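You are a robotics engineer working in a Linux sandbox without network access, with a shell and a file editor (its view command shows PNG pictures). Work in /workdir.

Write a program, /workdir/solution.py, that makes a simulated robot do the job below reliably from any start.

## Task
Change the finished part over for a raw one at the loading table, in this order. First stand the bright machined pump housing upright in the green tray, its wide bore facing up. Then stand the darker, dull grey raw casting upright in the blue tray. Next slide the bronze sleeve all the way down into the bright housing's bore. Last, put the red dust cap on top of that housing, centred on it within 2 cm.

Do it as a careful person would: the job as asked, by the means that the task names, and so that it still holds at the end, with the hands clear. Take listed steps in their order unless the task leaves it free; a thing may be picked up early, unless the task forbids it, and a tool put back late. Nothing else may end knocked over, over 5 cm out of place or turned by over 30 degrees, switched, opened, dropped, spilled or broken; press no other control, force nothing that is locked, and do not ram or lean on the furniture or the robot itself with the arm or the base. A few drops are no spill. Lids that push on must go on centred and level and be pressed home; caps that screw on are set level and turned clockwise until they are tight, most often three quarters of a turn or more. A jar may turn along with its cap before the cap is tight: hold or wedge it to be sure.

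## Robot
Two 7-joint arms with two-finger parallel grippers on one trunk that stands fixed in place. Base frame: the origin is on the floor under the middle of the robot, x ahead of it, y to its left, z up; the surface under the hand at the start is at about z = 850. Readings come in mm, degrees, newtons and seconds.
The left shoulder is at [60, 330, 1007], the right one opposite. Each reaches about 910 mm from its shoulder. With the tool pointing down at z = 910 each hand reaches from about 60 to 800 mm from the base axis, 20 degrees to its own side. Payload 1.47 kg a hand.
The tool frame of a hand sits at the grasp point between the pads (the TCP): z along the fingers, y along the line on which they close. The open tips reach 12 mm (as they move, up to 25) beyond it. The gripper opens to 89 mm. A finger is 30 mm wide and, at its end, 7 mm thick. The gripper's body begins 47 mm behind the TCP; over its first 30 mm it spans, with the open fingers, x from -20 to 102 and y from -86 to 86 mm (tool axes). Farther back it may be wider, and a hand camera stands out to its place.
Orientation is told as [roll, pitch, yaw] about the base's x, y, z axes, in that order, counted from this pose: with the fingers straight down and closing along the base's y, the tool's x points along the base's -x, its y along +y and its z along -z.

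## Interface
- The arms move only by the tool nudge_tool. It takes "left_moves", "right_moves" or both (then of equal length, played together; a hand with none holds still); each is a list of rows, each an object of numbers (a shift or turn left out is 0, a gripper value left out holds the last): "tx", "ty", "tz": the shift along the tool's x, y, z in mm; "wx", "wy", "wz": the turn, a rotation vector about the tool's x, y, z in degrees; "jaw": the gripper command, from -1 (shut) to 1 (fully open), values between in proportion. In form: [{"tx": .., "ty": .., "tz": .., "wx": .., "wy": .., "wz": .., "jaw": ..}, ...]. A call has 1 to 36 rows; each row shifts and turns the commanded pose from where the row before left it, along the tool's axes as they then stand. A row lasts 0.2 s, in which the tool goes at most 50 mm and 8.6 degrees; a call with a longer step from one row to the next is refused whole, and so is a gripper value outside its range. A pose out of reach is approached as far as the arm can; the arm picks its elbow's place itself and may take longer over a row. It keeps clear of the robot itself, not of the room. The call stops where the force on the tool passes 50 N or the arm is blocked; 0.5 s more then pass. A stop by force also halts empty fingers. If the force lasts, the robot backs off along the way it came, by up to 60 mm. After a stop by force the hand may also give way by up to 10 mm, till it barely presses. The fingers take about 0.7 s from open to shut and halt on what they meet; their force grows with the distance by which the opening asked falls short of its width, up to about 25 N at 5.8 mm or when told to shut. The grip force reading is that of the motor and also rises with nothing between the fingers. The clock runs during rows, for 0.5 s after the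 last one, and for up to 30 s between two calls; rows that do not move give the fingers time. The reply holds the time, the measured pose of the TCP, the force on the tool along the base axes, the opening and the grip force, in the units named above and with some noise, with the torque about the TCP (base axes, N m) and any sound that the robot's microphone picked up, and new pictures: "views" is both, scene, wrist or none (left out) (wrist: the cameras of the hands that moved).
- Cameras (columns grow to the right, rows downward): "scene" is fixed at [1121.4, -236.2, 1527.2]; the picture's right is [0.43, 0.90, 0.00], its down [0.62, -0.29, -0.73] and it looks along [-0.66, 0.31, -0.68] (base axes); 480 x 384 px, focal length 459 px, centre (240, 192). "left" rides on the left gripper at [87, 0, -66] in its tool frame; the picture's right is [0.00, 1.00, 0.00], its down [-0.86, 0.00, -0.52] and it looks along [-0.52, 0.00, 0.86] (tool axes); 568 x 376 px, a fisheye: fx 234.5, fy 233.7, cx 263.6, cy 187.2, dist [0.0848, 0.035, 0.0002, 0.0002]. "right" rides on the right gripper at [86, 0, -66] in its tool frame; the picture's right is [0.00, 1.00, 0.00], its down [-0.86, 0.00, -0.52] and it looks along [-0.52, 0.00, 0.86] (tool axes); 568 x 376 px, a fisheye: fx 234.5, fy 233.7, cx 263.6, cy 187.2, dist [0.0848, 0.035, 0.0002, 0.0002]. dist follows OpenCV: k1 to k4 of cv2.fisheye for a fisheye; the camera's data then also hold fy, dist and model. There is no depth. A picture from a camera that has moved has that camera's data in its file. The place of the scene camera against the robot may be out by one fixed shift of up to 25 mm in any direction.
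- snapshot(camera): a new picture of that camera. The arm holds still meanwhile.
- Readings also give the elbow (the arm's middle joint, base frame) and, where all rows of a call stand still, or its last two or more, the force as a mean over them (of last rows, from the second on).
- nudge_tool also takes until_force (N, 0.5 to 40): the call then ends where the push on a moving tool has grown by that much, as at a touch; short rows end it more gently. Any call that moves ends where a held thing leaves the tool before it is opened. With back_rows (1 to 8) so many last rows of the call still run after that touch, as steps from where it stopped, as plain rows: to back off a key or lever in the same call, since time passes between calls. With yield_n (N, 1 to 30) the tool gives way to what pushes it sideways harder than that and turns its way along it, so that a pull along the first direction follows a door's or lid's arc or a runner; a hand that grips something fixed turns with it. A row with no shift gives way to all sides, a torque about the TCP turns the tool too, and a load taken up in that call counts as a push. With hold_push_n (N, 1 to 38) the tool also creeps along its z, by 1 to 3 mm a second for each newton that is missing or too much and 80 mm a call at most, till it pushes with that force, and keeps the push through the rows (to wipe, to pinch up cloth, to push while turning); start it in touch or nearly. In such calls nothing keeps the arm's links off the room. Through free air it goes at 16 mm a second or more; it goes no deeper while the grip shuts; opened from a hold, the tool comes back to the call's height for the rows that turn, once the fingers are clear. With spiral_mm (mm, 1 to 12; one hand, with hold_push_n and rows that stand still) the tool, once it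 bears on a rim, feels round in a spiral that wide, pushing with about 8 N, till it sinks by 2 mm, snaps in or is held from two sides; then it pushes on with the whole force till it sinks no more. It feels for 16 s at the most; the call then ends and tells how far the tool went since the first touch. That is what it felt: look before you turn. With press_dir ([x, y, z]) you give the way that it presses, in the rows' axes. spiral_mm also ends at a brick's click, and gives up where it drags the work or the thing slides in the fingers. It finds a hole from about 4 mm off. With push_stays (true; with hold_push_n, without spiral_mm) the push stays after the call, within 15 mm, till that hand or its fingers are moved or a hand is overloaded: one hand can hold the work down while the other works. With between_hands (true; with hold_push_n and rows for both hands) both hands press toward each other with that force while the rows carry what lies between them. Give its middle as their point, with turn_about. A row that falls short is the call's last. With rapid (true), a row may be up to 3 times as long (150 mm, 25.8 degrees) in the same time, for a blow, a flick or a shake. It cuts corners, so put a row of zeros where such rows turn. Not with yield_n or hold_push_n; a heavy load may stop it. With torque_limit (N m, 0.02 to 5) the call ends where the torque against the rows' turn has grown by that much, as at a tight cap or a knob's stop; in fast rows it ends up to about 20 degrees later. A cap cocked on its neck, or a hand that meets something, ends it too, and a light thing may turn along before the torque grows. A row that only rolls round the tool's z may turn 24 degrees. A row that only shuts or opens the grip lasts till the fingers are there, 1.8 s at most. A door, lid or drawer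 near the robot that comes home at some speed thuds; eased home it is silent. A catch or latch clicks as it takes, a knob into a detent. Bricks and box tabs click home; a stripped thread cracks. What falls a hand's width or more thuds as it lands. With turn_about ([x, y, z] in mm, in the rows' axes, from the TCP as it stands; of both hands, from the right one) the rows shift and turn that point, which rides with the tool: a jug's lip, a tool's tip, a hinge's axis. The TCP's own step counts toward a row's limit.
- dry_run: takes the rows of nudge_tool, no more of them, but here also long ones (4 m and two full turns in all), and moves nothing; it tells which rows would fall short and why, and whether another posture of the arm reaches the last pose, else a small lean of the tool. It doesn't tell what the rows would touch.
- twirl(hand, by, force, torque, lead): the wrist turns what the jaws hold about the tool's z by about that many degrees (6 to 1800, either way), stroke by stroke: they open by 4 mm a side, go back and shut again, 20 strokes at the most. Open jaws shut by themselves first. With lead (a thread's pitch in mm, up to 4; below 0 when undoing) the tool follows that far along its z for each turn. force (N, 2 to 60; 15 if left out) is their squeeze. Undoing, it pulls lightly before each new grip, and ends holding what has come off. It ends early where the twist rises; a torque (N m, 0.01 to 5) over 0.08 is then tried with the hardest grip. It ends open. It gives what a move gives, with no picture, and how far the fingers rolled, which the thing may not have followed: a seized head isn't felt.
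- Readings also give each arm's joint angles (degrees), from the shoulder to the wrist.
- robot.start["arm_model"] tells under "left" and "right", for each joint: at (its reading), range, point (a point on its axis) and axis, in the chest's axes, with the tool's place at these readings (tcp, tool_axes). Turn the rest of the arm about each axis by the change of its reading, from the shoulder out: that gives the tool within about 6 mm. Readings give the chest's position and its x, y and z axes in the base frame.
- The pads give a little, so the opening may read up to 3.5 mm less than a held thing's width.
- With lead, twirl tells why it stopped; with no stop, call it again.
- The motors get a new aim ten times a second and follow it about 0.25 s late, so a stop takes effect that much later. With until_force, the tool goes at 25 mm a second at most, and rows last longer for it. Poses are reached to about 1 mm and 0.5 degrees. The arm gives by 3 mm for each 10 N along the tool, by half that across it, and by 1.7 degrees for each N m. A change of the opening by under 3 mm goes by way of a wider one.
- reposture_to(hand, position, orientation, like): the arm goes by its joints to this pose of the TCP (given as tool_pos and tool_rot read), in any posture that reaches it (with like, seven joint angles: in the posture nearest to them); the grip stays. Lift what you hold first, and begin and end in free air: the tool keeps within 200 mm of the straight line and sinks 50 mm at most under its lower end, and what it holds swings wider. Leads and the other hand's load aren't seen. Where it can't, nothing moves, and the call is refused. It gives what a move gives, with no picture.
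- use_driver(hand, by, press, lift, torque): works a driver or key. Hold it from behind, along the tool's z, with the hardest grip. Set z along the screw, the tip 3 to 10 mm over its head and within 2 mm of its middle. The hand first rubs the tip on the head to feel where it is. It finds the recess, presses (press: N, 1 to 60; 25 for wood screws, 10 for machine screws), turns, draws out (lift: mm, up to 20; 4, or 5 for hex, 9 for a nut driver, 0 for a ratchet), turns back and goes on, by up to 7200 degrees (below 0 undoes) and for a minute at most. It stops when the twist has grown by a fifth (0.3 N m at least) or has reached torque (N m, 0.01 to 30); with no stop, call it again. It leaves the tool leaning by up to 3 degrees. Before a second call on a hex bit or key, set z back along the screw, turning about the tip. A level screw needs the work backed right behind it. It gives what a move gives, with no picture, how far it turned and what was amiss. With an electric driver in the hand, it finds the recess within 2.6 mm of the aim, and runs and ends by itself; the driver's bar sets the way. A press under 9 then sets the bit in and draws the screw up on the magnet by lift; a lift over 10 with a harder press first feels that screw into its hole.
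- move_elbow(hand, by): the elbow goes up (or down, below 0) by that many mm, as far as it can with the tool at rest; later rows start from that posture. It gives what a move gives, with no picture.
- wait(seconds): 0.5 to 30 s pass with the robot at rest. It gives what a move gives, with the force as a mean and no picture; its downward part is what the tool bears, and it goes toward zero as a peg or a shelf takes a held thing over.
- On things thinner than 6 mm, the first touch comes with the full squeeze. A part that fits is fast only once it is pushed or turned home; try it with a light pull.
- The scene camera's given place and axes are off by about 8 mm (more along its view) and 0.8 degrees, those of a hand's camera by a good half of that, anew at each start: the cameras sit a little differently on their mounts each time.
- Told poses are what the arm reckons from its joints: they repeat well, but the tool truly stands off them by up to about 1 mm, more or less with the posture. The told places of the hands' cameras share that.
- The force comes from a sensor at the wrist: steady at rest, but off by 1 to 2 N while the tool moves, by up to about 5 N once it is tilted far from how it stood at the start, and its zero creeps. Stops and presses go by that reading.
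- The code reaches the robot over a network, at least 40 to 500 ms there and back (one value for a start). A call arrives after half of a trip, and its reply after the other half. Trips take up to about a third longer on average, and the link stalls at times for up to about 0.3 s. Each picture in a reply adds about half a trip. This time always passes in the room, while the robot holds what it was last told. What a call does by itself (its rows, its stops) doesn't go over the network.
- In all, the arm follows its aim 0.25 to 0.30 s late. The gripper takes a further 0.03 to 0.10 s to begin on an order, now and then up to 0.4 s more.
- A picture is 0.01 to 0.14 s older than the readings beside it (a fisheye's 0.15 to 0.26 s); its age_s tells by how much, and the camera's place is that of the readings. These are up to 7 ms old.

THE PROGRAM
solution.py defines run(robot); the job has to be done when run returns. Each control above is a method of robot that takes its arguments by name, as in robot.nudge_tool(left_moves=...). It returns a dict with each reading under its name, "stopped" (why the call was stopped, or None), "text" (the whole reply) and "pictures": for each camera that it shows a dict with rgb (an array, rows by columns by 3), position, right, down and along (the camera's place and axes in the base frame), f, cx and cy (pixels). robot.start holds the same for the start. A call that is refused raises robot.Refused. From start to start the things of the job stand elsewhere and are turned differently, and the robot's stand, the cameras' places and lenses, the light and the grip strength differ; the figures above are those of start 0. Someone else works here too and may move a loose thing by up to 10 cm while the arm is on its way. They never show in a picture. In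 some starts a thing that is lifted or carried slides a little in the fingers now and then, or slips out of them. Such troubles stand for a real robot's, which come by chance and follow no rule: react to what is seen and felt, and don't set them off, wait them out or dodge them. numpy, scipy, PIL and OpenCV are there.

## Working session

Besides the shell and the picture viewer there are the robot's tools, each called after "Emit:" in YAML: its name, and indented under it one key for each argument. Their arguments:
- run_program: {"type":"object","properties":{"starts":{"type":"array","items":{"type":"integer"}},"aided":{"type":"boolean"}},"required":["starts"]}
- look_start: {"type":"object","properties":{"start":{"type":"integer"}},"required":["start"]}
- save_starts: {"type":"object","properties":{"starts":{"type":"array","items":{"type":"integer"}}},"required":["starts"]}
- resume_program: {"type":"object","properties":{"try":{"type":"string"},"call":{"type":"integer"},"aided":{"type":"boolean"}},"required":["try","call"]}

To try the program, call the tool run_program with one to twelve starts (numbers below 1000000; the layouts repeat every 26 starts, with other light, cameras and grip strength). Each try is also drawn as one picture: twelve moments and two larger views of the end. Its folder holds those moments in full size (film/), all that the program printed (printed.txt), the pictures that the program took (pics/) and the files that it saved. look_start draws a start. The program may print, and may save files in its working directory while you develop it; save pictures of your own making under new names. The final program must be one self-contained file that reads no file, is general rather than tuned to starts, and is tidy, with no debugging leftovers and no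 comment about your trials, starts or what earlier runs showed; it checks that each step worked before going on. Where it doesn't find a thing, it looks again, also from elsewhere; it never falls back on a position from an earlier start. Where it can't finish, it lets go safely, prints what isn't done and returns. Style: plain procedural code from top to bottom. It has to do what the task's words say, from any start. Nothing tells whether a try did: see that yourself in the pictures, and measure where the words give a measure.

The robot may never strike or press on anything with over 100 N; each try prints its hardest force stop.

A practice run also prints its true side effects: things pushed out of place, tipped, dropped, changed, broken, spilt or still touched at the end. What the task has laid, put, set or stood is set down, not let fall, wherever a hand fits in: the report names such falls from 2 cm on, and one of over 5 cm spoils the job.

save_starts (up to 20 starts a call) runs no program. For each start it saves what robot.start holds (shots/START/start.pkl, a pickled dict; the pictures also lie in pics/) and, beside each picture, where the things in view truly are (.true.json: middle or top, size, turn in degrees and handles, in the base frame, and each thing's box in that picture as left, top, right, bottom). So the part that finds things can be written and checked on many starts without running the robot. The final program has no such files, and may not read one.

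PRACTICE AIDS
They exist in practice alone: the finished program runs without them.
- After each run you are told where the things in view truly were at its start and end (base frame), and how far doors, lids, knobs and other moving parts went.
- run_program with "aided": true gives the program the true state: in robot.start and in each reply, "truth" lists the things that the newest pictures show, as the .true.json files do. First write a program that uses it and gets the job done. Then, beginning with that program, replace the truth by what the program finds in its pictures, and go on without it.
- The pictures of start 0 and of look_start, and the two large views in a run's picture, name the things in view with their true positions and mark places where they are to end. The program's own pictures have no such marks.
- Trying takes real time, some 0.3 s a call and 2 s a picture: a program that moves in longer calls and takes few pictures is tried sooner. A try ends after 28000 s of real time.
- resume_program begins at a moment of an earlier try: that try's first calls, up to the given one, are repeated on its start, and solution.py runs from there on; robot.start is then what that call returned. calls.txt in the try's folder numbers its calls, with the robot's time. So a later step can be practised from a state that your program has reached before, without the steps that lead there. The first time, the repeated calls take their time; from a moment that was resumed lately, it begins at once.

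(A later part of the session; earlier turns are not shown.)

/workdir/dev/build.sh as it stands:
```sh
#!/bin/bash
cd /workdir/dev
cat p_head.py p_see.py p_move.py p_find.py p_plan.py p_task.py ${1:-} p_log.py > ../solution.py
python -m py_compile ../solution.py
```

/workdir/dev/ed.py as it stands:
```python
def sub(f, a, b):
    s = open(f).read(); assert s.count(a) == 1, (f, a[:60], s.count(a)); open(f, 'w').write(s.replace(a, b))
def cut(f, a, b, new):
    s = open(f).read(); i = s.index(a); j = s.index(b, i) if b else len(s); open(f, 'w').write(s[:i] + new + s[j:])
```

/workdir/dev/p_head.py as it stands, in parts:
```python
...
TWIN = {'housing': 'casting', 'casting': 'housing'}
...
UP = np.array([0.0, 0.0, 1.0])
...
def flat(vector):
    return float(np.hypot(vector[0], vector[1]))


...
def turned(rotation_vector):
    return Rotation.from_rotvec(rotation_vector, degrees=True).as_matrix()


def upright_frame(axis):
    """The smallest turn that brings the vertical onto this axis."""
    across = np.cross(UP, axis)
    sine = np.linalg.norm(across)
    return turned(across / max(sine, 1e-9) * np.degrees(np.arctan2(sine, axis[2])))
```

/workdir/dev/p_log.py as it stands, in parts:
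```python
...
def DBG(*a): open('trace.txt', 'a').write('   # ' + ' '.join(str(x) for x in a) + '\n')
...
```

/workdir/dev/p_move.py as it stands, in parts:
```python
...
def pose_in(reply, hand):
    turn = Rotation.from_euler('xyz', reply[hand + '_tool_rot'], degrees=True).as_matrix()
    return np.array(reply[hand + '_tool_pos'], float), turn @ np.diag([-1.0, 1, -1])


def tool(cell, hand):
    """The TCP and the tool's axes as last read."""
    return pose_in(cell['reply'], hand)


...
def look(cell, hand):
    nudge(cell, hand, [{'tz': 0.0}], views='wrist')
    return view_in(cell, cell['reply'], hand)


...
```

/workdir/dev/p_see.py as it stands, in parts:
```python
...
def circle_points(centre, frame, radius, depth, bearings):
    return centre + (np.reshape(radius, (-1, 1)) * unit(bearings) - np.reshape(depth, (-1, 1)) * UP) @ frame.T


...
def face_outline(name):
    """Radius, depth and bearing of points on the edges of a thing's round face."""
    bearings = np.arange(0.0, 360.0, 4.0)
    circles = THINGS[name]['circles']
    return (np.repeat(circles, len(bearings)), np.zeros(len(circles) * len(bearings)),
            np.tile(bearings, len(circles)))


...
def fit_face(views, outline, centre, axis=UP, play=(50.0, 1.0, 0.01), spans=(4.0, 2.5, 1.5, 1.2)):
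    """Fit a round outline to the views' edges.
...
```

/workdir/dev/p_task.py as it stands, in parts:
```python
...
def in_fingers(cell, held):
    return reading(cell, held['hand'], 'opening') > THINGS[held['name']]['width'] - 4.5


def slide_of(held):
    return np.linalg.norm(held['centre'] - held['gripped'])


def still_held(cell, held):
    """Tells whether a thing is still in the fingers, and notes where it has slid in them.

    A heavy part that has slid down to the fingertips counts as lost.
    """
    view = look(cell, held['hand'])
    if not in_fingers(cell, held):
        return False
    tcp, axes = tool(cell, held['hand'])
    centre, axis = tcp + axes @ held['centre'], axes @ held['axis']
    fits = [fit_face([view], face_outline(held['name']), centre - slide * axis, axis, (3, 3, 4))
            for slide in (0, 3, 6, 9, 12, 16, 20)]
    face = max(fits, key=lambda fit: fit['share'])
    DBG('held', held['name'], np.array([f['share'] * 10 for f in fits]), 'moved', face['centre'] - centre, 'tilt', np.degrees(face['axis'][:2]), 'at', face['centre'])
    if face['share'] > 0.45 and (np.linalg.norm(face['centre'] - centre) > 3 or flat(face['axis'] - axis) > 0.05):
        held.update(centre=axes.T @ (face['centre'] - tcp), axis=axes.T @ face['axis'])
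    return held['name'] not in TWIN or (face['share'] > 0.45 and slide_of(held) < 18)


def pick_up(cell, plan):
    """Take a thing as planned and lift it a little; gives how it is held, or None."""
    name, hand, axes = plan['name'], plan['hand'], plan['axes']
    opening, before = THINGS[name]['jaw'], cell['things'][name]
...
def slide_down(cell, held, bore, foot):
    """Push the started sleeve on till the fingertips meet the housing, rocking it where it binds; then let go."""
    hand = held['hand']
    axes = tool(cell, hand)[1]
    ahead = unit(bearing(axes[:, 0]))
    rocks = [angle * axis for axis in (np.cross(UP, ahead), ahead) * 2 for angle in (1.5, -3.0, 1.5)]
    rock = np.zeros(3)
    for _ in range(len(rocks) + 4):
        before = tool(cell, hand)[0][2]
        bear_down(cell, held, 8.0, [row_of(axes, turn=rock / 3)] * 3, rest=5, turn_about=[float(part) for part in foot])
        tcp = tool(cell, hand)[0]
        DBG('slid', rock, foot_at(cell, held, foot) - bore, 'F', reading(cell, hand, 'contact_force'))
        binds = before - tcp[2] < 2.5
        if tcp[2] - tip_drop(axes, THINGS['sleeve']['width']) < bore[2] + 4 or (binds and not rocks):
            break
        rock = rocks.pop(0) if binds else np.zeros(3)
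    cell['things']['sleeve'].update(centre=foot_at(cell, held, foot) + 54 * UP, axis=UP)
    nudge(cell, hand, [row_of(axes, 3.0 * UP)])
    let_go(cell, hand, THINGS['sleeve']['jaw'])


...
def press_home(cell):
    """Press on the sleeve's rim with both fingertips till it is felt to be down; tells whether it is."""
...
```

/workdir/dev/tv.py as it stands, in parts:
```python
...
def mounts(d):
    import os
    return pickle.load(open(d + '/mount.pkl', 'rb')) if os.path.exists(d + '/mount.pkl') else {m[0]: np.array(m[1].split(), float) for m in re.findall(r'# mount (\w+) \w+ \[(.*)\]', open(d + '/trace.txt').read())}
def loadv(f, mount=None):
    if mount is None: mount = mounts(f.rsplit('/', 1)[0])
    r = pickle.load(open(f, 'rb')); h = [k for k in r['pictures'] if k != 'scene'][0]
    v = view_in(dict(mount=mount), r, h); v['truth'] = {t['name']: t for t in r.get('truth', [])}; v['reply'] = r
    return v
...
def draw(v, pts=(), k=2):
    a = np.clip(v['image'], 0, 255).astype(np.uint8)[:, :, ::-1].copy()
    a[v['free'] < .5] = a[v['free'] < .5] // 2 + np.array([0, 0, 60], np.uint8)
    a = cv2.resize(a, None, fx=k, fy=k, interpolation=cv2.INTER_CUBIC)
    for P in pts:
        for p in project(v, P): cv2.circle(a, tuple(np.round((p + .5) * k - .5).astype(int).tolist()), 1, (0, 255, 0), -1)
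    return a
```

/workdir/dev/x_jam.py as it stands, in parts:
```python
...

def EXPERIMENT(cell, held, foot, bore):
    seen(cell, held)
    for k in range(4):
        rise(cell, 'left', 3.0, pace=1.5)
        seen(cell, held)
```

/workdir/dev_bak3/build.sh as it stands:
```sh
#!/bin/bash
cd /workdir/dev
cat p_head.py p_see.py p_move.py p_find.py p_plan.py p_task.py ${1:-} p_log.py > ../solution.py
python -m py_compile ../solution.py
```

```bash
cd /workdir; cut -c1-200 runs/042_start118/trace.txt
```

```text
1 t280 look<seen<EXPERIMENT l [627.4 144.  982.8] [-20.1   0.2  -0.1] F[-1.5, -2.0, -0.7] M[0.05, -0.05, -0.01] op73.8/20 el1251 J[14 25  5 82 -2 73 -1] 
      TRUE machined pump housing ([626.0, 142.0, 898.0], -91.0, 0)
      TRUE green parts tray ([580.0, 195.0, 854.0], -90.0, None)
      TRUE raw casting ([535.0, -105.0, 898.0], -91.0, 0)
      TRUE blue parts tray ([537.0, -140.0, 854.0], -90.0, None)
      TRUE bronze sleeve ([628.0, 143.0, 967.0], 25.0, 3)
      TRUE dust cap ([362.0, 221.0, 866.0], 119.0, 0)
   # seen [633.8 145.4 997.8] [-3.6  0.6] 0.27 in tool [  5.6  -3.5 -15. ] [-3.4  0.7]
2 t282 rise<EXPERIMENT l [627.4 144.1 982.9] [-20.    0.2  -0.1] F[-0.1, -0.9, -5.2] M[0.01, -0.04, -0.04] op73.8/21 el1251 J[14 25  5 82 -2 74 -1] 
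3 t283 look<seen<EXPERIMENT l [627.4 144.1 982.9] [-20.    0.2  -0.2] F[-0.6, -0.4, -5.9] M[-0.01, -0.04, -0.04] op73.8/21 el1251 J[14 25  5 82 -2 74 -1] 
   # seen [628.9 146.5 994.4] [-0.5 -0.2] 0.31 in tool [  0.7  -2.7 -11.5] [-0.2  0.6]
4 t285 rise<EXPERIMENT l [627.4 144.2 984.5] [-20.1   0.3  -0.1] F[1.5, -0.2, -4.5] M[0.02, 0.01, 0.0] op73.8/21 el1252 J[14 24  5 82 -2 74 -1] 
5 t286 look<seen<EXPERIMENT l [627.2 144.3 983.6] [-20.    0.2  -0.2] F[2.0, -1.4, -4.8] M[-0.07, -0.05, -0.01] op73.8/21 el1252 J[14 25  5 82 -2 74 -1] 
      TRUE bronze sleeve ([628.0, 143.0, 968.0], 25.0, 3)
   # seen [629.  146.5 995.2] [-0.3  0.4] 0.30 in tool [  1.   -2.7 -11.6] [-0.2 -0. ]
6 t289 rise<EXPERIMENT l [627.4 144.5 989.8] [-20.    0.1  -0.2] F[0.0, -0.2, -5.3] M[0.03, 0.02, 0.01] op73.8/21 el1251 J[14 25  5 81 -2 75 -1] 
7 t290 look<seen<EXPERIMENT l [627.6 144.5 989.9] [-20.    0.1  -0.2] F[0.0, 0.0, -5.5] M[0.0, 0.01, 0.0] op73.8/22 el1251 J[14 25  5 81 -2 75 -1] 
      TRUE bronze sleeve ([628.0, 144.0, 974.0], 25.0, 3)
   # seen [ 629.8  146.5 1002. ] [-0.6  0.6] 0.40 in tool [  1.4  -2.6 -12.1] [-0.7 -0.2]
8 t292 rise<EXPERIMENT l [627.7 144.6 993.3] [-20.    0.1  -0.2] F[0.0, 0.1, -5.5] M[-0.01, 0.02, 0.0] op73.8/21 el1251 J[14 25  5 80 -2 75 -1] 
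9 t293 look<seen<EXPERIMENT l [627.6 144.7 993. ] [-20.    0.1  -0.2] F[0.2, 0.0, -5.5] M[0.0, 0.03, 0.0] op73.8/21 el1251 J[14 25  5 80 -2 75 -1] 
      TRUE bronze sleeve ([628.0, 144.0, 977.0], 25.0, 3)
   # seen [ 630.6  147.1 1005.6] [-0.9  1.1] 0.29 in tool [  2.   -3.2 -12.6] [-1.2 -0.5]
```

```bash
cd /workdir/dev; cat tv.py; sed -n 150,300p p_see.py
```

```text
import pickle, json, sys, time, glob, re
for f in ('p_head','p_see','p_move','p_find','p_plan','p_task'): exec(open('/workdir/dev/%s.py'%f).read())
np.set_printoptions(suppress=True, precision=2, linewidth=200)
def DBG(*a): print('   #', *a)
FULL = {'housing': 'machined pump housing', 'casting': 'raw casting', 'sleeve': 'bronze sleeve', 'cap': 'dust cap'}
def mounts(d):
    import os
    return pickle.load(open(d + '/mount.pkl', 'rb')) if os.path.exists(d + '/mount.pkl') else {m[0]: np.array(m[1].split(), float) for m in re.findall(r'# mount (\w+) \w+ \[(.*)\]', open(d + '/trace.txt').read())}
def loadv(f, mount=None):
    if mount is None: mount = mounts(f.rsplit('/', 1)[0])
    r = pickle.load(open(f, 'rb')); h = [k for k in r['pictures'] if k != 'scene'][0]
    v = view_in(dict(mount=mount), r, h); v['truth'] = {t['name']: t for t in r.get('truth', [])}; v['reply'] = r
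    return v
def true_face(v, n):
    t = v['truth'].get(FULL[n])
    if t is None: return None
    c = at_height(t['centre'], t['foot_top_z'][0] + THINGS[n]['rim'])
    return c + (3.2 * unit(t['yaw'] + 90 + 15.) if n in ('housing', 'casting') else 0)
def draw(v, pts=(), k=2):
    a = np.clip(v['image'], 0, 255).astype(np.uint8)[:, :, ::-1].copy()
    a[v['free'] < .5] = a[v['free'] < .5] // 2 + np.array([0, 0, 60], np.uint8)
    a = cv2.resize(a, None, fx=k, fy=k, interpolation=cv2.INTER_CUBIC)
    for P in pts:
        for p in project(v, P): cv2.circle(a, tuple(np.round((p + .5) * k - .5).astype(int).tolist()), 1, (0, 255, 0), -1)
    return a


def face_outline(name):
    """Radius, depth and bearing of points on the edges of a thing's round face."""
    bearings = np.arange(0.0, 360.0, 4.0)
    circles = THINGS[name]['circles']
    return (np.repeat(circles, len(bearings)), np.zeros(len(circles) * len(bearings)),
            np.tile(bearings, len(circles)))


def robust(misses, scale=0.35):
    """Pixel misses with the large ones flattened, so that stray edges have little say."""
    return np.sign(misses) * scale * np.sqrt(np.log1p((misses / scale) ** 2))


def fit_face(views, outline, centre, axis=UP, play=(50.0, 1.0, 0.01), spans=(4.0, 2.5, 1.5, 1.2)):
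    """Fit a round outline to the views' edges.

    play tells how far it may move sideways, along its axis and in tilt. Gives the centre, the
    axis, the circles' radii and the share of the outline in view that lies on an edge.
    """
    radius, depth, bearings = outline
    frame = upright_frame(axis)
    ring = np.unique(radius, return_inverse=True)[1]
    slack = np.array([play[0], play[0], play[1], play[2], play[2]] + [0.15] * (ring.max() + 1))

    def model(x, ahead=0.0):
        return circle_points(centre + frame @ x[:3], frame @ turned([x[3], x[4], 0.0]),
                             radius + x[5:][ring], depth, bearings + ahead)

    def misses(x, traces):
        points = model(x)
        return np.concatenate([((project(view, points) - pixels) * normal).sum(1)[shows]
                               for view, (pixels, normal, shows) in zip(views, traces)])

    x, traces = np.zeros(len(slack)), []
    for span in spans:
        traces = [trace_edges(view, model(x), model(x, 0.5), span) for view in views]
        x = least_squares(lambda x: np.append(robust(misses(x, traces)), 0.5 * x / slack), x,
                          x_scale=np.minimum(slack, 1.0), max_nfev=25).x
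    in_view = sum(clear_of_hand(view, project(view, model(x))).sum() for view in views)
    share = (np.abs(misses(x, traces)) < 0.6).sum() / max(in_view, 0.4 * len(radius) * len(views))
    return dict(centre=centre + frame @ x[:3], axis=frame @ turned([x[3], x[4], 0.0]) @ UP,
                radii=np.unique(radius) + x[5:], share=float(share))


def best_face(view, name, centre, axis=UP, play=(50.0, 1.0, 0.01)):
    """The best of five fits round a rough centre, since a thin rim's two edges are easily mixed up."""
    guesses = [centre, *circle_points(centre, upright_frame(axis), 4.0, 0.0, 90.0 * np.arange(4))]
    return max((fit_face([view], face_outline(name), guess, axis, play) for guess in guesses),
               key=lambda face: face['share'])


def fit_mount(views, name, centres, level):
    """The mount's error that makes one thing's face agree in all views, and the worst view's miss."""
    outline = face_outline(name)
    radius, depth, bearings = outline
    ring = np.unique(radius, return_inverse=True)[1]
    traces = [trace_edges(view, circle_points(centre, np.eye(3), *outline),
                          circle_points(centre, np.eye(3), radius, depth, bearings + 0.5), 1.2)
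              for view, centre in zip(views, centres)]
    guess = np.concatenate([np.zeros(6), at_height(np.mean(centres, 0), level), np.zeros(ring.max() + 1)])
    slack = np.array([4, 4, 4, 0.5, 0.5, 0.5, 50, 50, 0.2] + [0.15] * (ring.max() + 1))

    def misses(x):
        points = circle_points(x[6:9], np.eye(3), radius + x[9:][ring], depth, bearings)
        return [((project(mounted(view, x[:6]), points) - pixels) * normal).sum(1)[shows]
                for view, (pixels, normal, shows) in zip(views, traces)]

    x = guess
    for scale in (10.0, 2.0, 0.5):
        x = least_squares(lambda x: np.append(robust(np.concatenate(misses(x)), scale), 2 * (x - guess) / slack),
                          x, max_nfev=30).x
    return x[:6], max(float(np.median(np.abs(miss))) for miss in misses(x))


def rough_tray(view, colour):
    """The tray-sized patch of a colour on the table, or None."""
    image, seen, points = plan_view(view, at_height(WORK_MIDDLE, TRAY_FLOOR + 12), WORK_HALF + 120, 4.0)
    size = int(2 * TRAY_HALF[0] / 4)
    cover = cv2.blur((colour_of(colour, image) & seen).astype(np.float32), (size, size),
                     borderType=cv2.BORDER_CONSTANT)
    if cover.max() < 0.35:
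        return None
    return dict(middle=at_height(points[cover > cover.max() - 0.02].mean(0), TRAY_FLOOR), axes=np.eye(3))


def fit_tray(view, colour, middle):
    """The tray's rim as seen from above it: its middle and axes, or None."""
    image, seen, points = plan_view(view, at_height(middle, TRAY_RIM), 300, 1.5)
    mask = cv2.morphologyEx((colour_of(colour, image) & seen).astype(np.uint8), cv2.MORPH_OPEN, np.ones((3, 3)))
    contours = cv2.findContours(mask, cv2.RETR_EXTERNAL, cv2.CHAIN_APPROX_NONE)[0]
    if not contours:
        return None
    contour = max(contours, key=cv2.contourArea)
    if cv2.contourArea(contour) * 1.5 ** 2 < TRAY_HALF.prod():
        return None
    columns, rows = contour[:, 0].T
    bare = cv2.erode(seen.astype(np.uint8), np.ones((7, 7)))[rows, columns] > 0
    rim = points[rows, columns][bare, :2]
    if len(rim) < 100:
        return None

    def misses(x):
        local = (rim - x[:2]) @ turned([0, 0, x[2]])[:2, :2]
        return (np.abs(local) - TRAY_HALF + 1.5 + 2.5 * np.tanh(x[3])).max(1)

    box_middle, _, box_turn = cv2.minAreaRect(points[rows, columns][:, :2].astype(np.float32))
    best = (0.0, None)
    for turn in (box_turn, box_turn + 90):
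        for shift in (np.zeros(2), *(12 * unit(turn + 90.0 * np.arange(4))[:, :2])):
            x = np.append(box_middle + shift, [turn, 0.0])
            for scale in (5.0, 1.5):
                x = least_squares(misses, x, loss='arctan', f_scale=scale, max_nfev=20).x
            on_rim = np.exp(-(misses(x) / 2.0) ** 2).sum() * 1.5 / (4 * TRAY_HALF.sum())
            if on_rim > best[0]:
                best = on_rim, x
    if best[0] < 0.45:
        return None
    return dict(middle=at_height(best[1], TRAY_FLOOR), axes=turned([0, 0, best[1][2]]))


def edge_strength(view, points, onward):
    """How strongly an edge runs along an outline at each of its points, from 0 to 1."""
    pixels = project(view, points)
    tangent = project(view, onward) - pixels
    tangent /= np.linalg.norm(tangent, axis=-1, keepdims=True) + 1e-9
    across, along = (np.square(sample(view['smooth'], pixels + step) - sample(view['smooth'], pixels - step)).sum(-1)
                     for step in (0.7 * tangent[..., ::-1] * [1, -1], 0.7 * tangent))
    return (across - along) / (across + along + 12.0 ** 2) * clear_of_hand(view, pixels)


def part_turn(view, name, centre, axis):
    """How a housing or casting is turned about its axis, told by the five lugs on its flange."""
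    frame = upright_frame(axis)
    turns = np.arange(0.0, 360.0, 1.0)
    lugs = (turns[:, None] + LUGS)[..., None]
    arc = np.linspace(-45, 45, 7)
    level = np.linspace(-4, 4, 5)
    flange = THINGS[name]['circles'][-1]

    def lug_edge(ahead):
        points = (flange - 2.6) * unit(lugs) + 6.0 * unit(lugs + arc + ahead)
        return centre + points.reshape(len(turns), -1, 3) @ frame.T

    def plain_edge(ahead):
        return centre + (flange * unit(lugs + level + ahead)).reshape(len(turns), -1, 3) @ frame.T

    scores = edge_strength(view, lug_edge(0), lug_edge(1)).mean(1)
    scores -= edge_strength(view, plain_edge(0), plain_edge(1)).mean(1)
    return float(turns[scores.argmax()])
```

```bash
cd /workdir/dev; cat > e7.py <<'EOF'
from tv import *
m = mounts('/workdir/runs/041_start118')
ims=[]
for f in ['041_start118/v086','041_start118/v089','042_start118/v001','042_start118/v007']:
    v = loadv('/workdir/runs/%s.pkl'%f, m)
    tcp, axes = pose_in(v['reply'], 'left')
    c0 = np.array([0.2,0,-11.3]); a0=np.array([0,0,-1.0])
    best=None
    for piv in (-6,-4,-2,0,2,4,6):
        R = turned([0,piv,0])
        face = fit_face([v], face_outline('sleeve'), tcp+axes@R@c0, axes@R@a0, (3,3,4))
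        print(f, piv, '%.2f'%face['share'], axes.T@(face['centre']-tcp), np.degrees(axes.T@face['axis'])[:2])
        if best is None or face['share']>best['share']: best=face
    ims.append(draw(v,[circle_points(best['centre'], upright_frame(best['axis']), *face_outline('sleeve'))])[100:752,200:900])
cv2.imwrite('a.png', np.vstack([np.hstack(ims[:2]),np.hstack(ims[2:])]))
EOF
python e7.py
```

```text
041_start118/v086 -6 0.34 [  5.24  -1.39 -12.66] [2.99 1.82]
041_start118/v086 -4 0.45 [  2.78  -0.97 -12.95] [-0.63  2.33]
041_start118/v086 -2 0.74 [-0.45  0.21 -9.89] [0.3  0.24]
041_start118/v086 0 0.70 [-0.42  0.17 -9.92] [0.27 0.21]
041_start118/v086 2 0.75 [-0.46  0.18 -9.9 ] [0.33 0.16]
041_start118/v086 4 0.42 [-4.3  -0.59 -9.34] [-2.31  0.01]
041_start118/v086 6 0.27 [ -0.46  -0.06 -11.52] [-5.84  1.1 ]
041_start118/v089 -6 0.33 [  4.41  -0.41 -12.3 ] [3.33 2.72]
041_start118/v089 -4 0.30 [  4.6   -1.2  -12.58] [3.18 1.57]
041_start118/v089 -2 0.55 [  0.92  -0.64 -12.21] [0.72 2.59]
041_start118/v089 0 0.81 [ -0.52   0.2  -10.05] [-0.04  0.17]
041_start118/v089 2 0.83 [ -0.48   0.19 -10.08] [-0.08  0.16]
041_start118/v089 4 0.43 [-6.32  0.42 -8.19] [-2.07  0.56]
041_start118/v089 6 0.42 [-6.45  0.35 -8.13] [-2.02  0.47]
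042_start118/v001 -6 0.24 [  4.11   1.11 -13.79] [1.76 2.11]
042_start118/v001 -4 0.38 [  3.01  -0.84 -12.52] [-0.45  2.34]
042_start118/v001 -2 0.37 [  3.32  -0.85 -12.71] [-0.69  2.42]
042_start118/v001 0 0.27 [  5.58  -3.47 -14.98] [-3.42  0.74]
042_start118/v001 2 0.84 [-1.71  0.66 -9.78] [-2.65  0.79]
042_start118/v001 4 0.67 [-3.07  0.64 -8.86] [-2.92  0.82]
042_start118/v001 6 0.66 [-3.02  0.62 -8.9 ] [-2.94  0.85]
042_start118/v007 -6 0.30 [  5.46   1.17 -14.67] [0.64 1.71]
042_start118/v007 -4 0.35 [  3.9   -0.82 -12.65] [0.3  2.39]
042_start118/v007 -2 0.35 [  3.65  -0.42 -13.04] [-0.76  2.26]
042_start118/v007 0 0.40 [  1.36  -2.58 -12.09] [-0.68 -0.17]
042_start118/v007 2 0.50 [ -1.19  -0.6  -11.31] [-2.34  3.08]
042_start118/v007 4 0.52 [ -0.91  -0.04 -10.75] [-3.8   1.76]
042_start118/v007 6 0.65 [-3.03  0.51 -8.95] [-2.99  0.79]
```

View /workdir/dev/a.png

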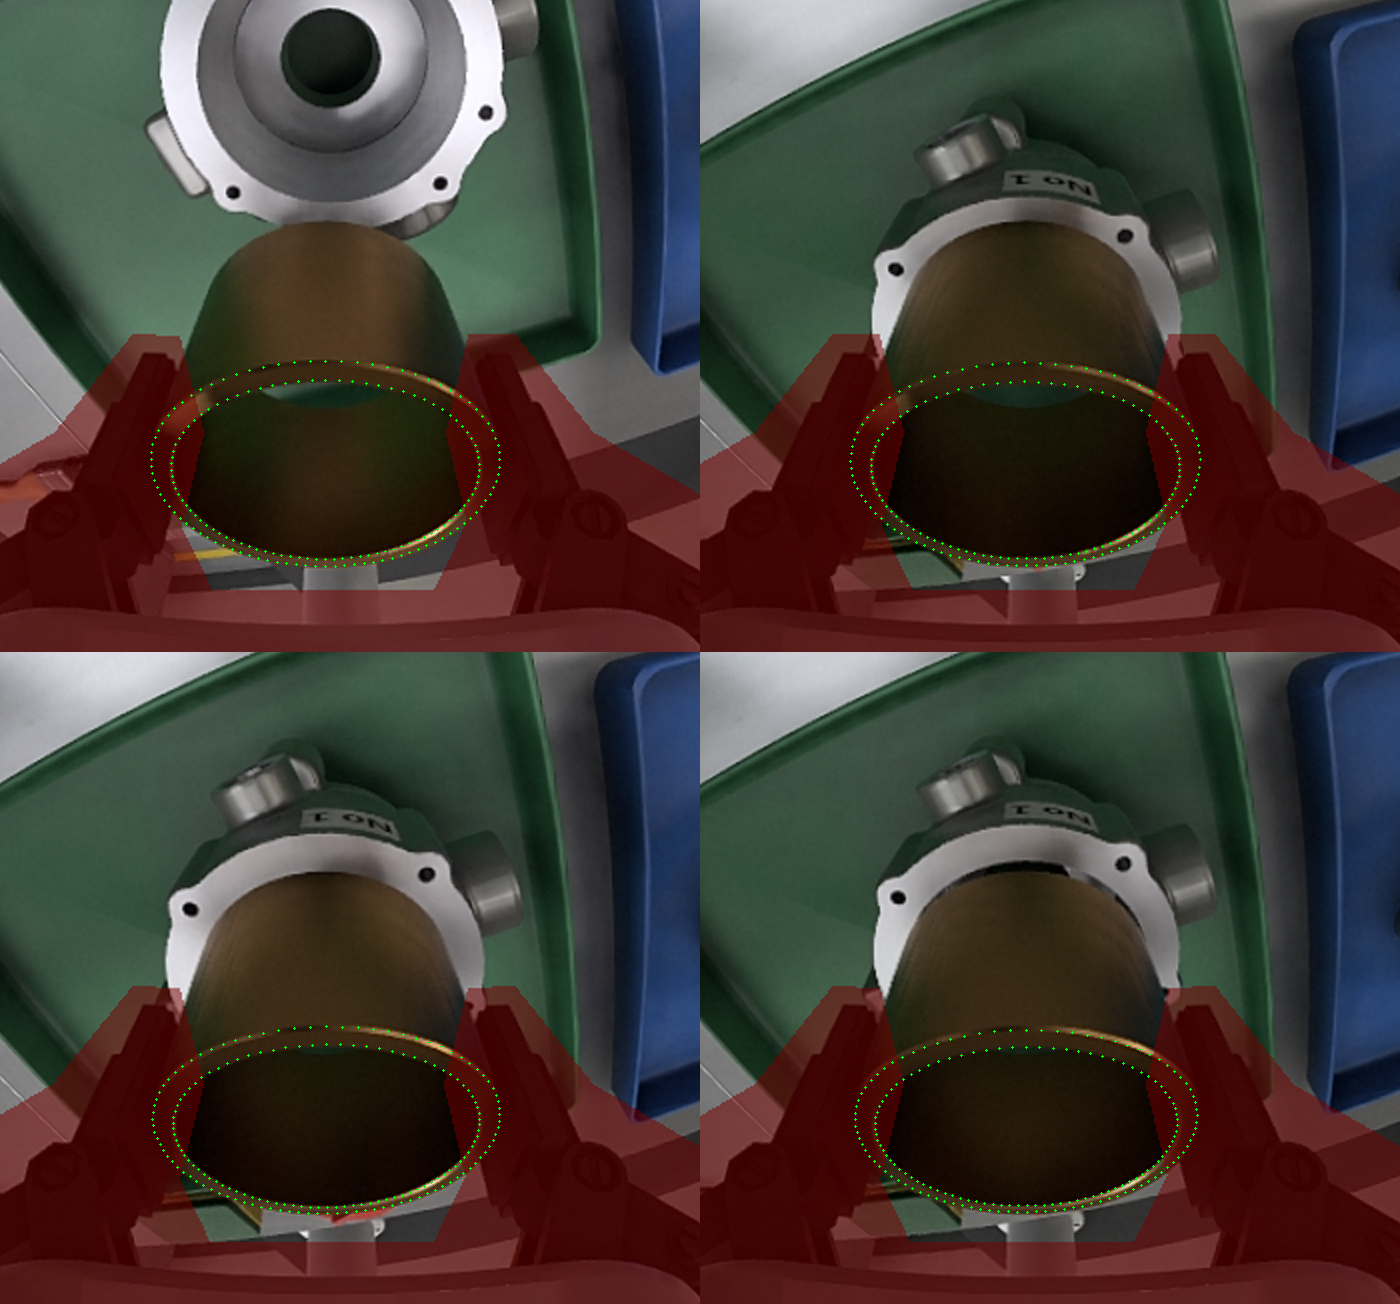

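```bash
cd /workdir/dev; cp -r /workdir/dev /workdir/dev_bak4; python - <<'EOF'
from ed import *
sub('p_task.py', '''def still_held(cell, held):
    """Tells whether a thing is still in the fingers, and notes where it has slid in them.

    A heavy part that has slid down to the fingertips counts as lost.
    """
    view = look(cell, held['hand'])
    if not in_fingers(cell, held):
        return False
    tcp, axes = tool(cell, held['hand'])
    centre, axis = tcp + axes @ held['centre'], axes @ held['axis']
    fits = [fit_face([view], face_outline(held['name']), centre - slide * axis, axis, (3, 3, 4))
            for slide in (0, 3, 6, 9, 12, 16, 20)]
    face = max(fits, key=lambda fit: fit['share'])
    DBG('held', held['name'], np.array([f['share'] * 10 for f in fits]), 'moved', face['centre'] - centre, 'tilt', np.degrees(face['axis'][:2]), 'at', face['centre'])
    if face['share'] > 0.45 and (np.linalg.norm(face['centre'] - centre) > 3 or flat(face['axis'] - axis) > 0.05):
        held.update(centre=axes.T @ (face['centre'] - tcp), axis=axes.T @ face['axis'])
    return held['name'] not in TWIN or (face['share'] > 0.45 and slide_of(held) < 18)
''', '''def still_held(cell, held):
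    """Tells whether a thing is still in the fingers, and notes how it has slid or swung in them.

    A heavy part that has slid down to the fingertips counts as lost.
    """
    name, view = held['name'], look(cell, held['hand'])
    if not in_fingers(cell, held):
        return False
    tcp, axes = tool(cell, held['hand'])
    centre, axis = tcp + axes @ held['centre'], axes @ held['axis']
    guesses = [(centre - slide * axis, axis) for slide in (0, 3, 6, 9, 12, 16, 20)]
    if name == 'sleeve':
        swings = [turned(angle * axes[:, 1]) for angle in (-4.0, -2.0, 2.0, 4.0)]
        guesses += [(tcp + swing @ (centre - tcp), swing @ axis) for swing in swings]
    fits = [fit_face([view], face_outline(name), *guess, play=(3, 3, 4)) for guess in guesses]
    face = max(fits, key=lambda fit: fit['share'])
    DBG('held', held['name'], np.array([f['share'] * 10 for f in fits]), 'moved', face['centre'] - centre, 'tilt', np.degrees(face['axis'][:2]), 'at', face['centre'])
    swung = flat(face['axis'] - axis) > (0.025 if name == 'sleeve' else 0.05)
    if face['share'] > 0.45 and (swung or np.linalg.norm(face['centre'] - centre) > 3):
        held.update(centre=axes.T @ (face['centre'] - tcp), axis=axes.T @ face['axis'])
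    return name not in TWIN or (face['share'] > 0.45 and slide_of(held) < 18)
''')
sub('p_task.py', '''    rocks = [angle * axis for axis in (np.cross(UP, ahead), ahead) * 2 for angle in (1.5, -3.0, 1.5)]
    rock = np.zeros(3)
''', '''    rocks = [angle * axis for axis in (np.cross(UP, ahead), ahead) * 2 for angle in (1.5, -1.5, 0.0)]
    rock = np.zeros(3)
''')
sub('p_task.py', '''        rock = rocks.pop(0) if binds else np.zeros(3)
''', '''        rock = np.zeros(3)
        if binds and still_held(cell, held):
            rock = np.degrees(np.cross(tool(cell, hand)[1] @ held['axis'], UP)) + rocks.pop(0)
''')
s=open('x_jam.py').read()
s=s[:s.index('def EXPERIMENT')]+'''def EXPERIMENT(cell, held, foot, bore):
    slide_down(cell, held, bore, foot)
    print(press_home(cell))
'''
open('x_jam.py','w').write(s)
EOF
./build.sh x_jam.py; cat > ht.py <<'EOF'
import glob,re
import numpy as np
T=[]
for d in sorted(glob.glob('/workdir/runs/0[34]*/trace.txt')):
    for l in open(d):
        m=re.match(r'\s*# held sleeve \[(.*?)\] moved \[(.*?)\] tilt \[(.*?)\]',l)
        if m:
            sh=np.array(m[1].split(),float).max(); mv=np.array(m[2].split(),float); t=np.array(m[3].split(),float)
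            T.append((d.split('/')[-2],sh,*mv,np.hypot(*t)))
import collections
a=np.array([t[1:] for t in T]); print(len(a)); print(np.percentile(a[:,4],[10,50,75,90,95,100]), np.percentile(a[:,0],[0,5,10,50]))
for t in T:
    if t[5]>1.2 or t[1]<4.5: print(t)
EOF
python ht.py
```

```text
79
[ 0.2         0.50990195  0.82462113  1.22120212  1.52528168 25.90772086] [5.4  6.39 6.5  7.3 ]
('031_start22', np.float64(7.2), np.float64(-0.1), np.float64(-0.4), np.float64(-0.8), np.float64(25.90772085691831))
('038_start132', np.float64(6.6), np.float64(-0.7), np.float64(1.6), np.float64(-3.4), np.float64(1.2083045973594573))
('041_start118', np.float64(9.1), np.float64(-0.5), np.float64(-0.2), np.float64(-3.8), np.float64(3.5510561809129406))
('041_start118', np.float64(8.0), np.float64(-1.1), np.float64(0.5), np.float64(-6.7), np.float64(3.1780497164141406))
('041_start118', np.float64(7.4), np.float64(0.3), np.float64(-0.0), np.float64(-0.2), np.float64(5.1244511901275835))
('041_start126', np.float64(5.9), np.float64(2.4), np.float64(-1.4), np.float64(-3.9), np.float64(1.3))
('041_start132', np.float64(8.1), np.float64(-1.1), np.float64(1.1), np.float64(-2.7), np.float64(1.3416407864998738))
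('041_start142', np.float64(6.6), np.float64(-1.5), np.float64(0.2), np.float64(-2.2), np.float64(1.2727922061357855))
('041_start22', np.float64(6.9), np.float64(-0.8), np.float64(-0.2), np.float64(-1.5), np.float64(1.2083045973594573))
('041_start22', np.float64(6.4), np.float64(-1.7), np.float64(0.8), np.float64(-8.0), np.float64(1.2806248474865698))
('041_start22', np.float64(6.6), np.float64(-0.5), np.float64(-0.3), np.float64(-1.1), np.float64(1.2083045973594573))
```

Emit:
resume_program:
  try: "041_start118"
  call: 96
  aided: true

```text
start 118: the program crashed; ended at 323 s after 25 calls; force stops 0; side effects: sleeve is still touched; picture: runs/043_start118/film.png
truly, at the start (base frame, mm): machined pump housing middle [494.0, -101.0, 898.0], turned -90.0 degrees; green parts tray top [580.0, 195.0, 854.0], turned -90.0 degrees; raw casting middle [507.0, 264.0, 898.0], turned -90.0 degrees; bronze sleeve middle [327.0, 2.0, 877.0], turned 25.0 degrees; dust cap middle [362.0, 221.0, 866.0], turned 119.0 degrees; parts tray middle [537.0, -140.0, 867.0], turned -90.0 degrees; sponge middle [380.0, 350.0, 866.0]; parts tray middle [580.0, 195.0, 867.0], turned -90.0 degrees; chip brush middle [400.0, 500.0, 859.0], turned -90.0 degrees; left table drawer middle [432.0, 140.0, 726.0], slid to 0.0 (shut 0.0, open 320.0)
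truly, at the end (base frame, mm): machined pump housing middle [631.0, 141.0, 898.0], turned -91.0 degrees; green parts tray top [581.0, 195.0, 854.0], turned -90.0 degrees; raw casting middle [535.0, -105.0, 898.0], turned -91.0 degrees; blue parts tray top [537.0, -140.0, 854.0], turned -90.0 degrees; bronze sleeve middle [632.0, 142.0, 967.0], turned 25.0 degrees; No 1 housing's bore top [634.0, 142.0, 888.0], turned -97.0 degrees; dust cap middle [362.0, 221.0, 866.0], turned 119.0 degrees; parts tray middle [581.0, 195.0, 867.0], turned -90.0 degrees; parts tray middle [537.0, -140.0, 867.0], turned -90.0 degrees; left table drawer middle [432.0, 140.0, 726.0], slid to 0.0 (shut 0.0, open 320.0); sponge middle [380.0, 350.0, 866.0]; pin gauge middle [615.0, -573.0, 893.0], turned -90.0 degrees; pin gauge middle [615.0, -541.0, 893.0], turned -90.0 degrees; pin gauge middle [615.0, -605.0, 893.0], turned -90.0 degrees; pin gauge middle [615.0, -637.0, 893.0], turned -90.0 degrees; pin gauge middle [615.0, -669.0, 893.0], turned -90.0 degrees
truly, parts that move: left table drawer slides from 0 (shut) to 320 (open) mm: 0 at the start, 0 to 0 on the way, 0 at the end
Traceback (most recent call last):
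  File "solution.py", line 1520, in run
    _run(_Spy(robot))
    ~~~~^^^^^^^^^^^^^
  File "solution.py", line 1475, in run
    EXPERIMENT(cell, held, foot, bore)
    ~~~~~~~~~~^^^^^^^^^^^^^^^^^^^^^^^^
  File "solution.py", line 1485, in EXPERIMENT
    slide_down(cell, held, bore, foot)
    ~~~~~~~~~~^^^^^^^^^^^^^^^^^^^^^^^^
  File "solution.py", line 1352, in slide_down
    cell['things']['sleeve'].update(centre=foot_at(cell, held, foot) + 54 * UP, axis=UP)
    ~~~~~~~~~~~~~~^^^^^^^^^^
KeyError: 'sleeve'
```

```bash
cd /workdir; cut -c1-170 runs/043_start118/trace.txt
```

```text
1 t281 bear_down<slide_down<EXPERIMENT l [627.4 144.1 982.8] [-20.    0.3  -0.1] F[-2.7, -1.5, 3.2] M[0.06, 0.04, -0.01] op73.8/20 el1251 J[14 25  5 82 -2 73 -1] 
   # slid [0. 0. 0.] [-0.7 -0.1 -1.9] F [-2.7 -1.5  3.2]
2 t282 look<still_held<slide_down<EXPERIM l [627.4 144.1 982.8] [-20.    0.3  -0.2] F[-2.7, -1.3, 3.1] M[0.03, 0.03, 0.0] op73.8/21 el1251 J[14 25  5 82 -2 73 -1] 
      TRUE machined pump housing ([626.0, 142.0, 898.0], -91.0, 0)
      TRUE green parts tray ([580.0, 195.0, 854.0], -90.0, None)
      TRUE raw casting ([535.0, -105.0, 898.0], -91.0, 0)
      TRUE blue parts tray ([537.0, -140.0, 854.0], -90.0, None)
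      TRUE bronze sleeve ([628.0, 143.0, 967.0], 25.0, 3)
      TRUE dust cap ([362.0, 221.0, 866.0], 119.0, 0)
   # held sleeve [3.4 6.3 3.1 0.2 0.  0.1 0.2 5.  3.3 8.3 8.4] moved [-2.   0.3 -1.5] tilt [-3.   0.3] at [625.6 144.3 992.6]
3 t285 bear_down<slide_down<EXPERIMENT l [629.6 144.1 982.7] [-20.1  -4.   -0.9] F[-5.6, -0.1, 2.6] M[0.0, 0.02, 0.01] op73.8/21 el1236 J[14 30  5 74 -2 81 -1] 
   # slid [ 0.9  4.4 -0. ] [-1.8  0.4 -2. ] F [-5.6 -0.1  2.6]
4 t286 look<still_held<slide_down<EXPERIM l [629.7 144.1 982.7] [-20.1  -4.   -0.9] F[-5.4, -0.3, 2.9] M[0.02, 0.03, 0.0] op73.8/20 el1236 J[14 30  5 74 -2 81 -1] 
      TRUE machined pump housing ([627.0, 142.0, 898.0], -91.0, 0)
      TRUE bronze sleeve ([629.0, 144.0, 967.0], 25.0, 3)
   # held sleeve [5.5 3.2 2.9 0.  0.  0.  0.2 3.  5.4 5.1 7.5] moved [-1.5  0.5  0.4] tilt [-3.   1.1] at [627.1 144.7 993. ]
5 t289 bear_down<slide_down<EXPERIMENT l [631.5 143.7 982.5] [-20.   -5.9  -0.9] F[-4.5, 0.4, 3.0] M[0.02, 0.12, -0.01] op73.8/21 el1227 J[14 32  5 69 -2 85 -1] 
   # slid [0.6 1.6 0. ] [-1.2  0.5 -2.1] F [-4.5  0.4  3. ]
6 t290 look<still_held<slide_down<EXPERIM l [631.6 143.7 982.5] [-20.   -5.9  -0.9] F[-4.5, 0.6, 3.1] M[-0.02, 0.1, 0.0] op73.8/21 el1227 J[14 32  5 69 -2 85 -1] 
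      TRUE machined pump housing ([629.0, 142.0, 898.0], -91.0, 0)
      TRUE bronze sleeve ([630.0, 143.0, 967.0], 25.0, 3)
   # held sleeve [5.5 3.6 2.9 0.  0.  0.  0.1 5.4 4.8 7.  5.4] moved [-2.5  0.9 -0.9] tilt [-3.2  1.4] at [626.8 145.1 992. ]
7 t293 bear_down<slide_down<EXPERIMENT l [633.4 143.  982.1] [-20.   -9.3  -0.9] F[-3.9, 0.6, 3.0] M[0.02, 0.13, -0.02] op73.8/21 el1209 J[15 37  5 61 -2 91 -1] 
   # slid [ 1.4  3.2 -0. ] [-1.6  0.6 -2.2] F [-3.9  0.6  3. ]
8 t294 look<still_held<slide_down<EXPERIM l [633.4 143.  982.1] [-20.   -9.3  -0.9] F[-3.8, 0.7, 3.0] M[0.0, 0.12, -0.02] op73.8/21 el1209 J[15 37  5 61 -2 91 -1] 
      TRUE machined pump housing ([630.0, 142.0, 898.0], -91.0, 0)
      TRUE green parts tray ([581.0, 195.0, 854.0], -90.0, None)
      TRUE bronze sleeve ([631.0, 143.0, 967.0], 25.0, 3)
   # held sleeve [5.7 3.7 0.  0.  0.1 0.2 0.3 5.3 5.8 5.3 3.5] moved [ 5.7 -2.   2.1] tilt [-2.4  0.8] at [634.8 142.2 994. ]
9 t297 bear_down<slide_down<EXPERIMENT l [635.4 141.9 981.8] [-20.2 -12.1   0.6] F[-3.8, 1.4, 2.8] M[-0.16, 0.17, -0.05] op73.8/21 el1190 J[16 42  5 53 -4 97  0] 
   # slid [2.2 1.9 0. ] [-1.2  1.3 -2.1] F [-3.8  1.4  2.8]
10 t298 look<still_held<slide_down<EXPERIM l [635.4 141.8 981.8] [-20.2 -12.    0.6] F[-3.6, 1.4, 2.9] M[-0.14, 0.16, -0.04] op73.8/21 el1190 J[16 42  5 53 -4 97  0] 
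      TRUE machined pump housing ([631.0, 141.0, 898.0], -91.0, 0)
      TRUE bronze sleeve ([632.0, 143.0, 967.0], 25.0, 3)
   # held sleeve [5.3 3.  0.  0.2 0.3 0.5 0.9 4.  5.1 5.1 4.1] moved [0.4 0.3 1.2] tilt [-3.2  0.4] at [637.6 140.9 994.8]
11 t301 bear_down<slide_down<EXPERIMENT l [638.  141.8 981.2] [-20.1 -15.3  -1.1] F[-3.1, -0.3, 3.3] M[0.14, 0.1, 0.03] op73.8/21 el1153 J[ 16  50   5  38  -3 107  -1] 
   # slid [-1.   3.7 -0. ] [-1.2  0.8 -2.2] F [-3.1 -0.3  3.3]
12 t302 look<still_held<slide_down<EXPERIM l [638.  141.9 981.2] [-20.1 -15.3  -1.2] F[-3.2, -0.3, 3.3] M[0.12, 0.12, 0.01] op73.8/21 el1153 J[ 16  50   5  38  -3 107  -1
      TRUE machined pump housing ([632.0, 141.0, 898.0], -91.0, 0)
      TRUE bronze sleeve ([634.0, 143.0, 967.0], 25.0, 3)
   # held sleeve [4.2 2.8 0.1 0.3 0.6 1.  1.4 3.3 4.3 4.2 4.5] moved [-0.2 -0.2  0.8] tilt [-3.1  1.6] at [640.8 140.9 994.8]
13 t305 bear_down<slide_down<EXPERIMENT l [638.1 141.8 981.2] [-20.1 -15.3  -1.1] F[-3.2, 1.3, 3.0] M[-0.19, 0.18, -0.06] op73.8/20 el1153 J[ 16  50   5  38  -3 107  -1] 
   # slid [ 0.9 -0.5  0. ] [-1.1  0.8 -2.2] F [-3.2  1.3  3. ]
14 t306 look<still_held<slide_down<EXPERIM l [638.1 141.7 981.2] [-20.  -15.3  -1. ] F[-3.1, 1.4, 1.7] M[-0.24, 0.15, -0.07] op73.8/21 el1152 J[ 16  51   5  38  -3 107  -
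   # held sleeve [4.2 3.1 0.1 0.4 0.6 1.  1.2 3.6 4.3 4.2 3.9] moved [-2.9  0.8  0.4] tilt [-3.6  1.5] at [638.3 141.7 994.4]
15 t309 bear_down<slide_down<EXPERIMENT l [638.4 141.2 980.5] [-19.9 -16.3   0.1] F[-3.0, 1.8, 3.7] M[-0.1, 0.19, 0.0] op73.8/21 el1129 J[ 17  56   4  29  -4 112  -1] 
   # slid [1.3 1.  0. ] [-1.2  1.3 -2.7] F [-3.   1.8  3.7]
16 t310 look<still_held<slide_down<EXPERIM l [638.5 141.2 980.5] [-19.9 -16.3   0.1] F[-3.3, 1.7, 3.6] M[-0.08, 0.17, -0.03] op73.8/21 el1129 J[ 17  56   4  29  -4 112  -
      TRUE machined pump housing ([633.0, 141.0, 898.0], -91.0, 0)
      TRUE bronze sleeve ([634.0, 142.0, 967.0], 25.0, 3)
   # held sleeve [5.5 4.4 0.2 0.6 0.8 1.7 1.6 4.1 4.7 6.1 4.5] moved [-6.   2.   0.6] tilt [-4.6  1.5] at [635.6 142.  993.9]
17 t312 bear_down<slide_down<EXPERIMENT l [638.4 141.1 980.4] [-20.  -16.5   0.3] F[0.5, 0.5, 3.2] M[-0.21, 0.14, 0.14] op73.8/21 el1122 J[ 18  57   4  26  -4 113  -1] le
   # slid [1.  3.2 0. ] [-1.3  1.4 -2.8] F [0.5 0.5 3.2]
18 t313 look<still_held<slide_down<EXPERIM l [638.4 141.  980.4] [-20.  -16.6   0.4] F[0.5, 0.5, 3.5] M[-0.12, 0.11, 0.1] op73.8/21 el1109 J[ 18  60   4  21  -4 115  -1] 
   # held sleeve [6.2 4.4 0.4 0.9 3.2 2.9 1.2 4.4 6.2 5.3 5.2] moved [-3.3  1.8 -0.8] tilt [-4.1  1.4] at [632.3 143.5 993. ]
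19 t315 bear_down<slide_down<EXPERIMENT l [638.4 141.  980.3] [-20.1 -16.6   0.5] F[0.8, 0.7, 3.7] M[-0.05, 0.04, -0.05] op73.8/21 el1111 J[ 18  59   4  22  -4 115  -1] l
   # slid [ 1.4  4.1 -0. ] [-1.3  1.5 -2.9] F [0.8 0.7 3.7]
20 t316 look<still_held<slide_down<EXPERIM l [638.4 141.  980.3] [-20.1 -16.6   0.5] F[0.8, 0.5, 3.5] M[-0.01, 0.04, -0.07] op73.8/21 el1111 J[ 18  59   4  22  -4 115  -1
      TRUE bronze sleeve ([634.0, 142.0, 967.0], 25.0, 4)
   # held sleeve [6.3 4.6 0.4 0.7 3.4 2.7 1.2 4.5 6.1 5.  5.1] moved [-1.4 -0.1 -0.3] tilt [-4.   1.4] at [630.9 143.5 992.6]
21 t318 bear_down<slide_down<EXPERIMENT l [638.1 141.  980.4] [-20.  -16.7   0.5] F[5.1, -1.1, 4.4] M[-0.03, -0.01, -0.05] op73.8/21 el1111 J[ 18  59   4  22  -4 115  -1]
   # slid [2.8 3.6 0. ] [-1.7  1.5 -2.8] F [ 5.1 -1.1  4.4]
22 t319 look<still_held<slide_down<EXPERIM l [638.1 141.  980.3] [-20.  -16.7   0.5] F[5.2, -1.1, 4.3] M[-0.03, 0.01, -0.04] op73.8/21 el1111 J[ 18  59   4  22  -4 115  -
      TRUE machined pump housing ([632.0, 141.0, 898.0], -91.0, 0)
   # held sleeve [6.2 3.9 0.3 1.  3.7 2.1 1.1 4.5 6.1 4.9 4.9] moved [-2.1  0.3 -0.4] tilt [-4.1  1.5] at [629.9 143.8 992.5]
23 t321 bear_down<slide_down<EXPERIMENT l [637.  140.9 980.4] [-20.  -16.9   0.6] F[5.5, -1.3, 4.7] M[-0.01, 0.0, -0.02] op73.8/21 el1112 J[ 18  59   4  22  -4 115  -1] l
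   # slid [-0.1  4.6 -0. ] [-2.9  1.5 -2.7] F [ 5.5 -1.3  4.7]
24 t322 look<still_held<slide_down<EXPERIM l [637.  140.9 980.4] [-19.9 -16.9   0.6] F[5.3, -1.1, 4.7] M[-0.03, -0.01, -0.01] op73.8/21 el1112 J[ 18  59   4  22  -4 115  
      TRUE bronze sleeve ([633.0, 142.0, 967.0], 25.0, 4)
   # held sleeve [6.5 4.5 0.4 1.1 3.9 2.6 1.3 4.3 6.3 6.5 5.7] moved [-1.1  0.2 -0.2] tilt [-4.8  1.4] at [629.8 143.5 992.9]
25 t323 bear_down<slide_down<EXPERIMENT l [636.2 141.2 980.7] [-19.9 -17.1   0.6] F[5.7, -1.3, 6.0] M[0.02, -0.02, -0.01] op73.8/21 el1112 J[ 18  59   4  22  -4 115  -1] 
   # slid [1.1 3.9 0. ] [-3.8  1.8 -2.4] F [ 5.7 -1.3  6. ]
```

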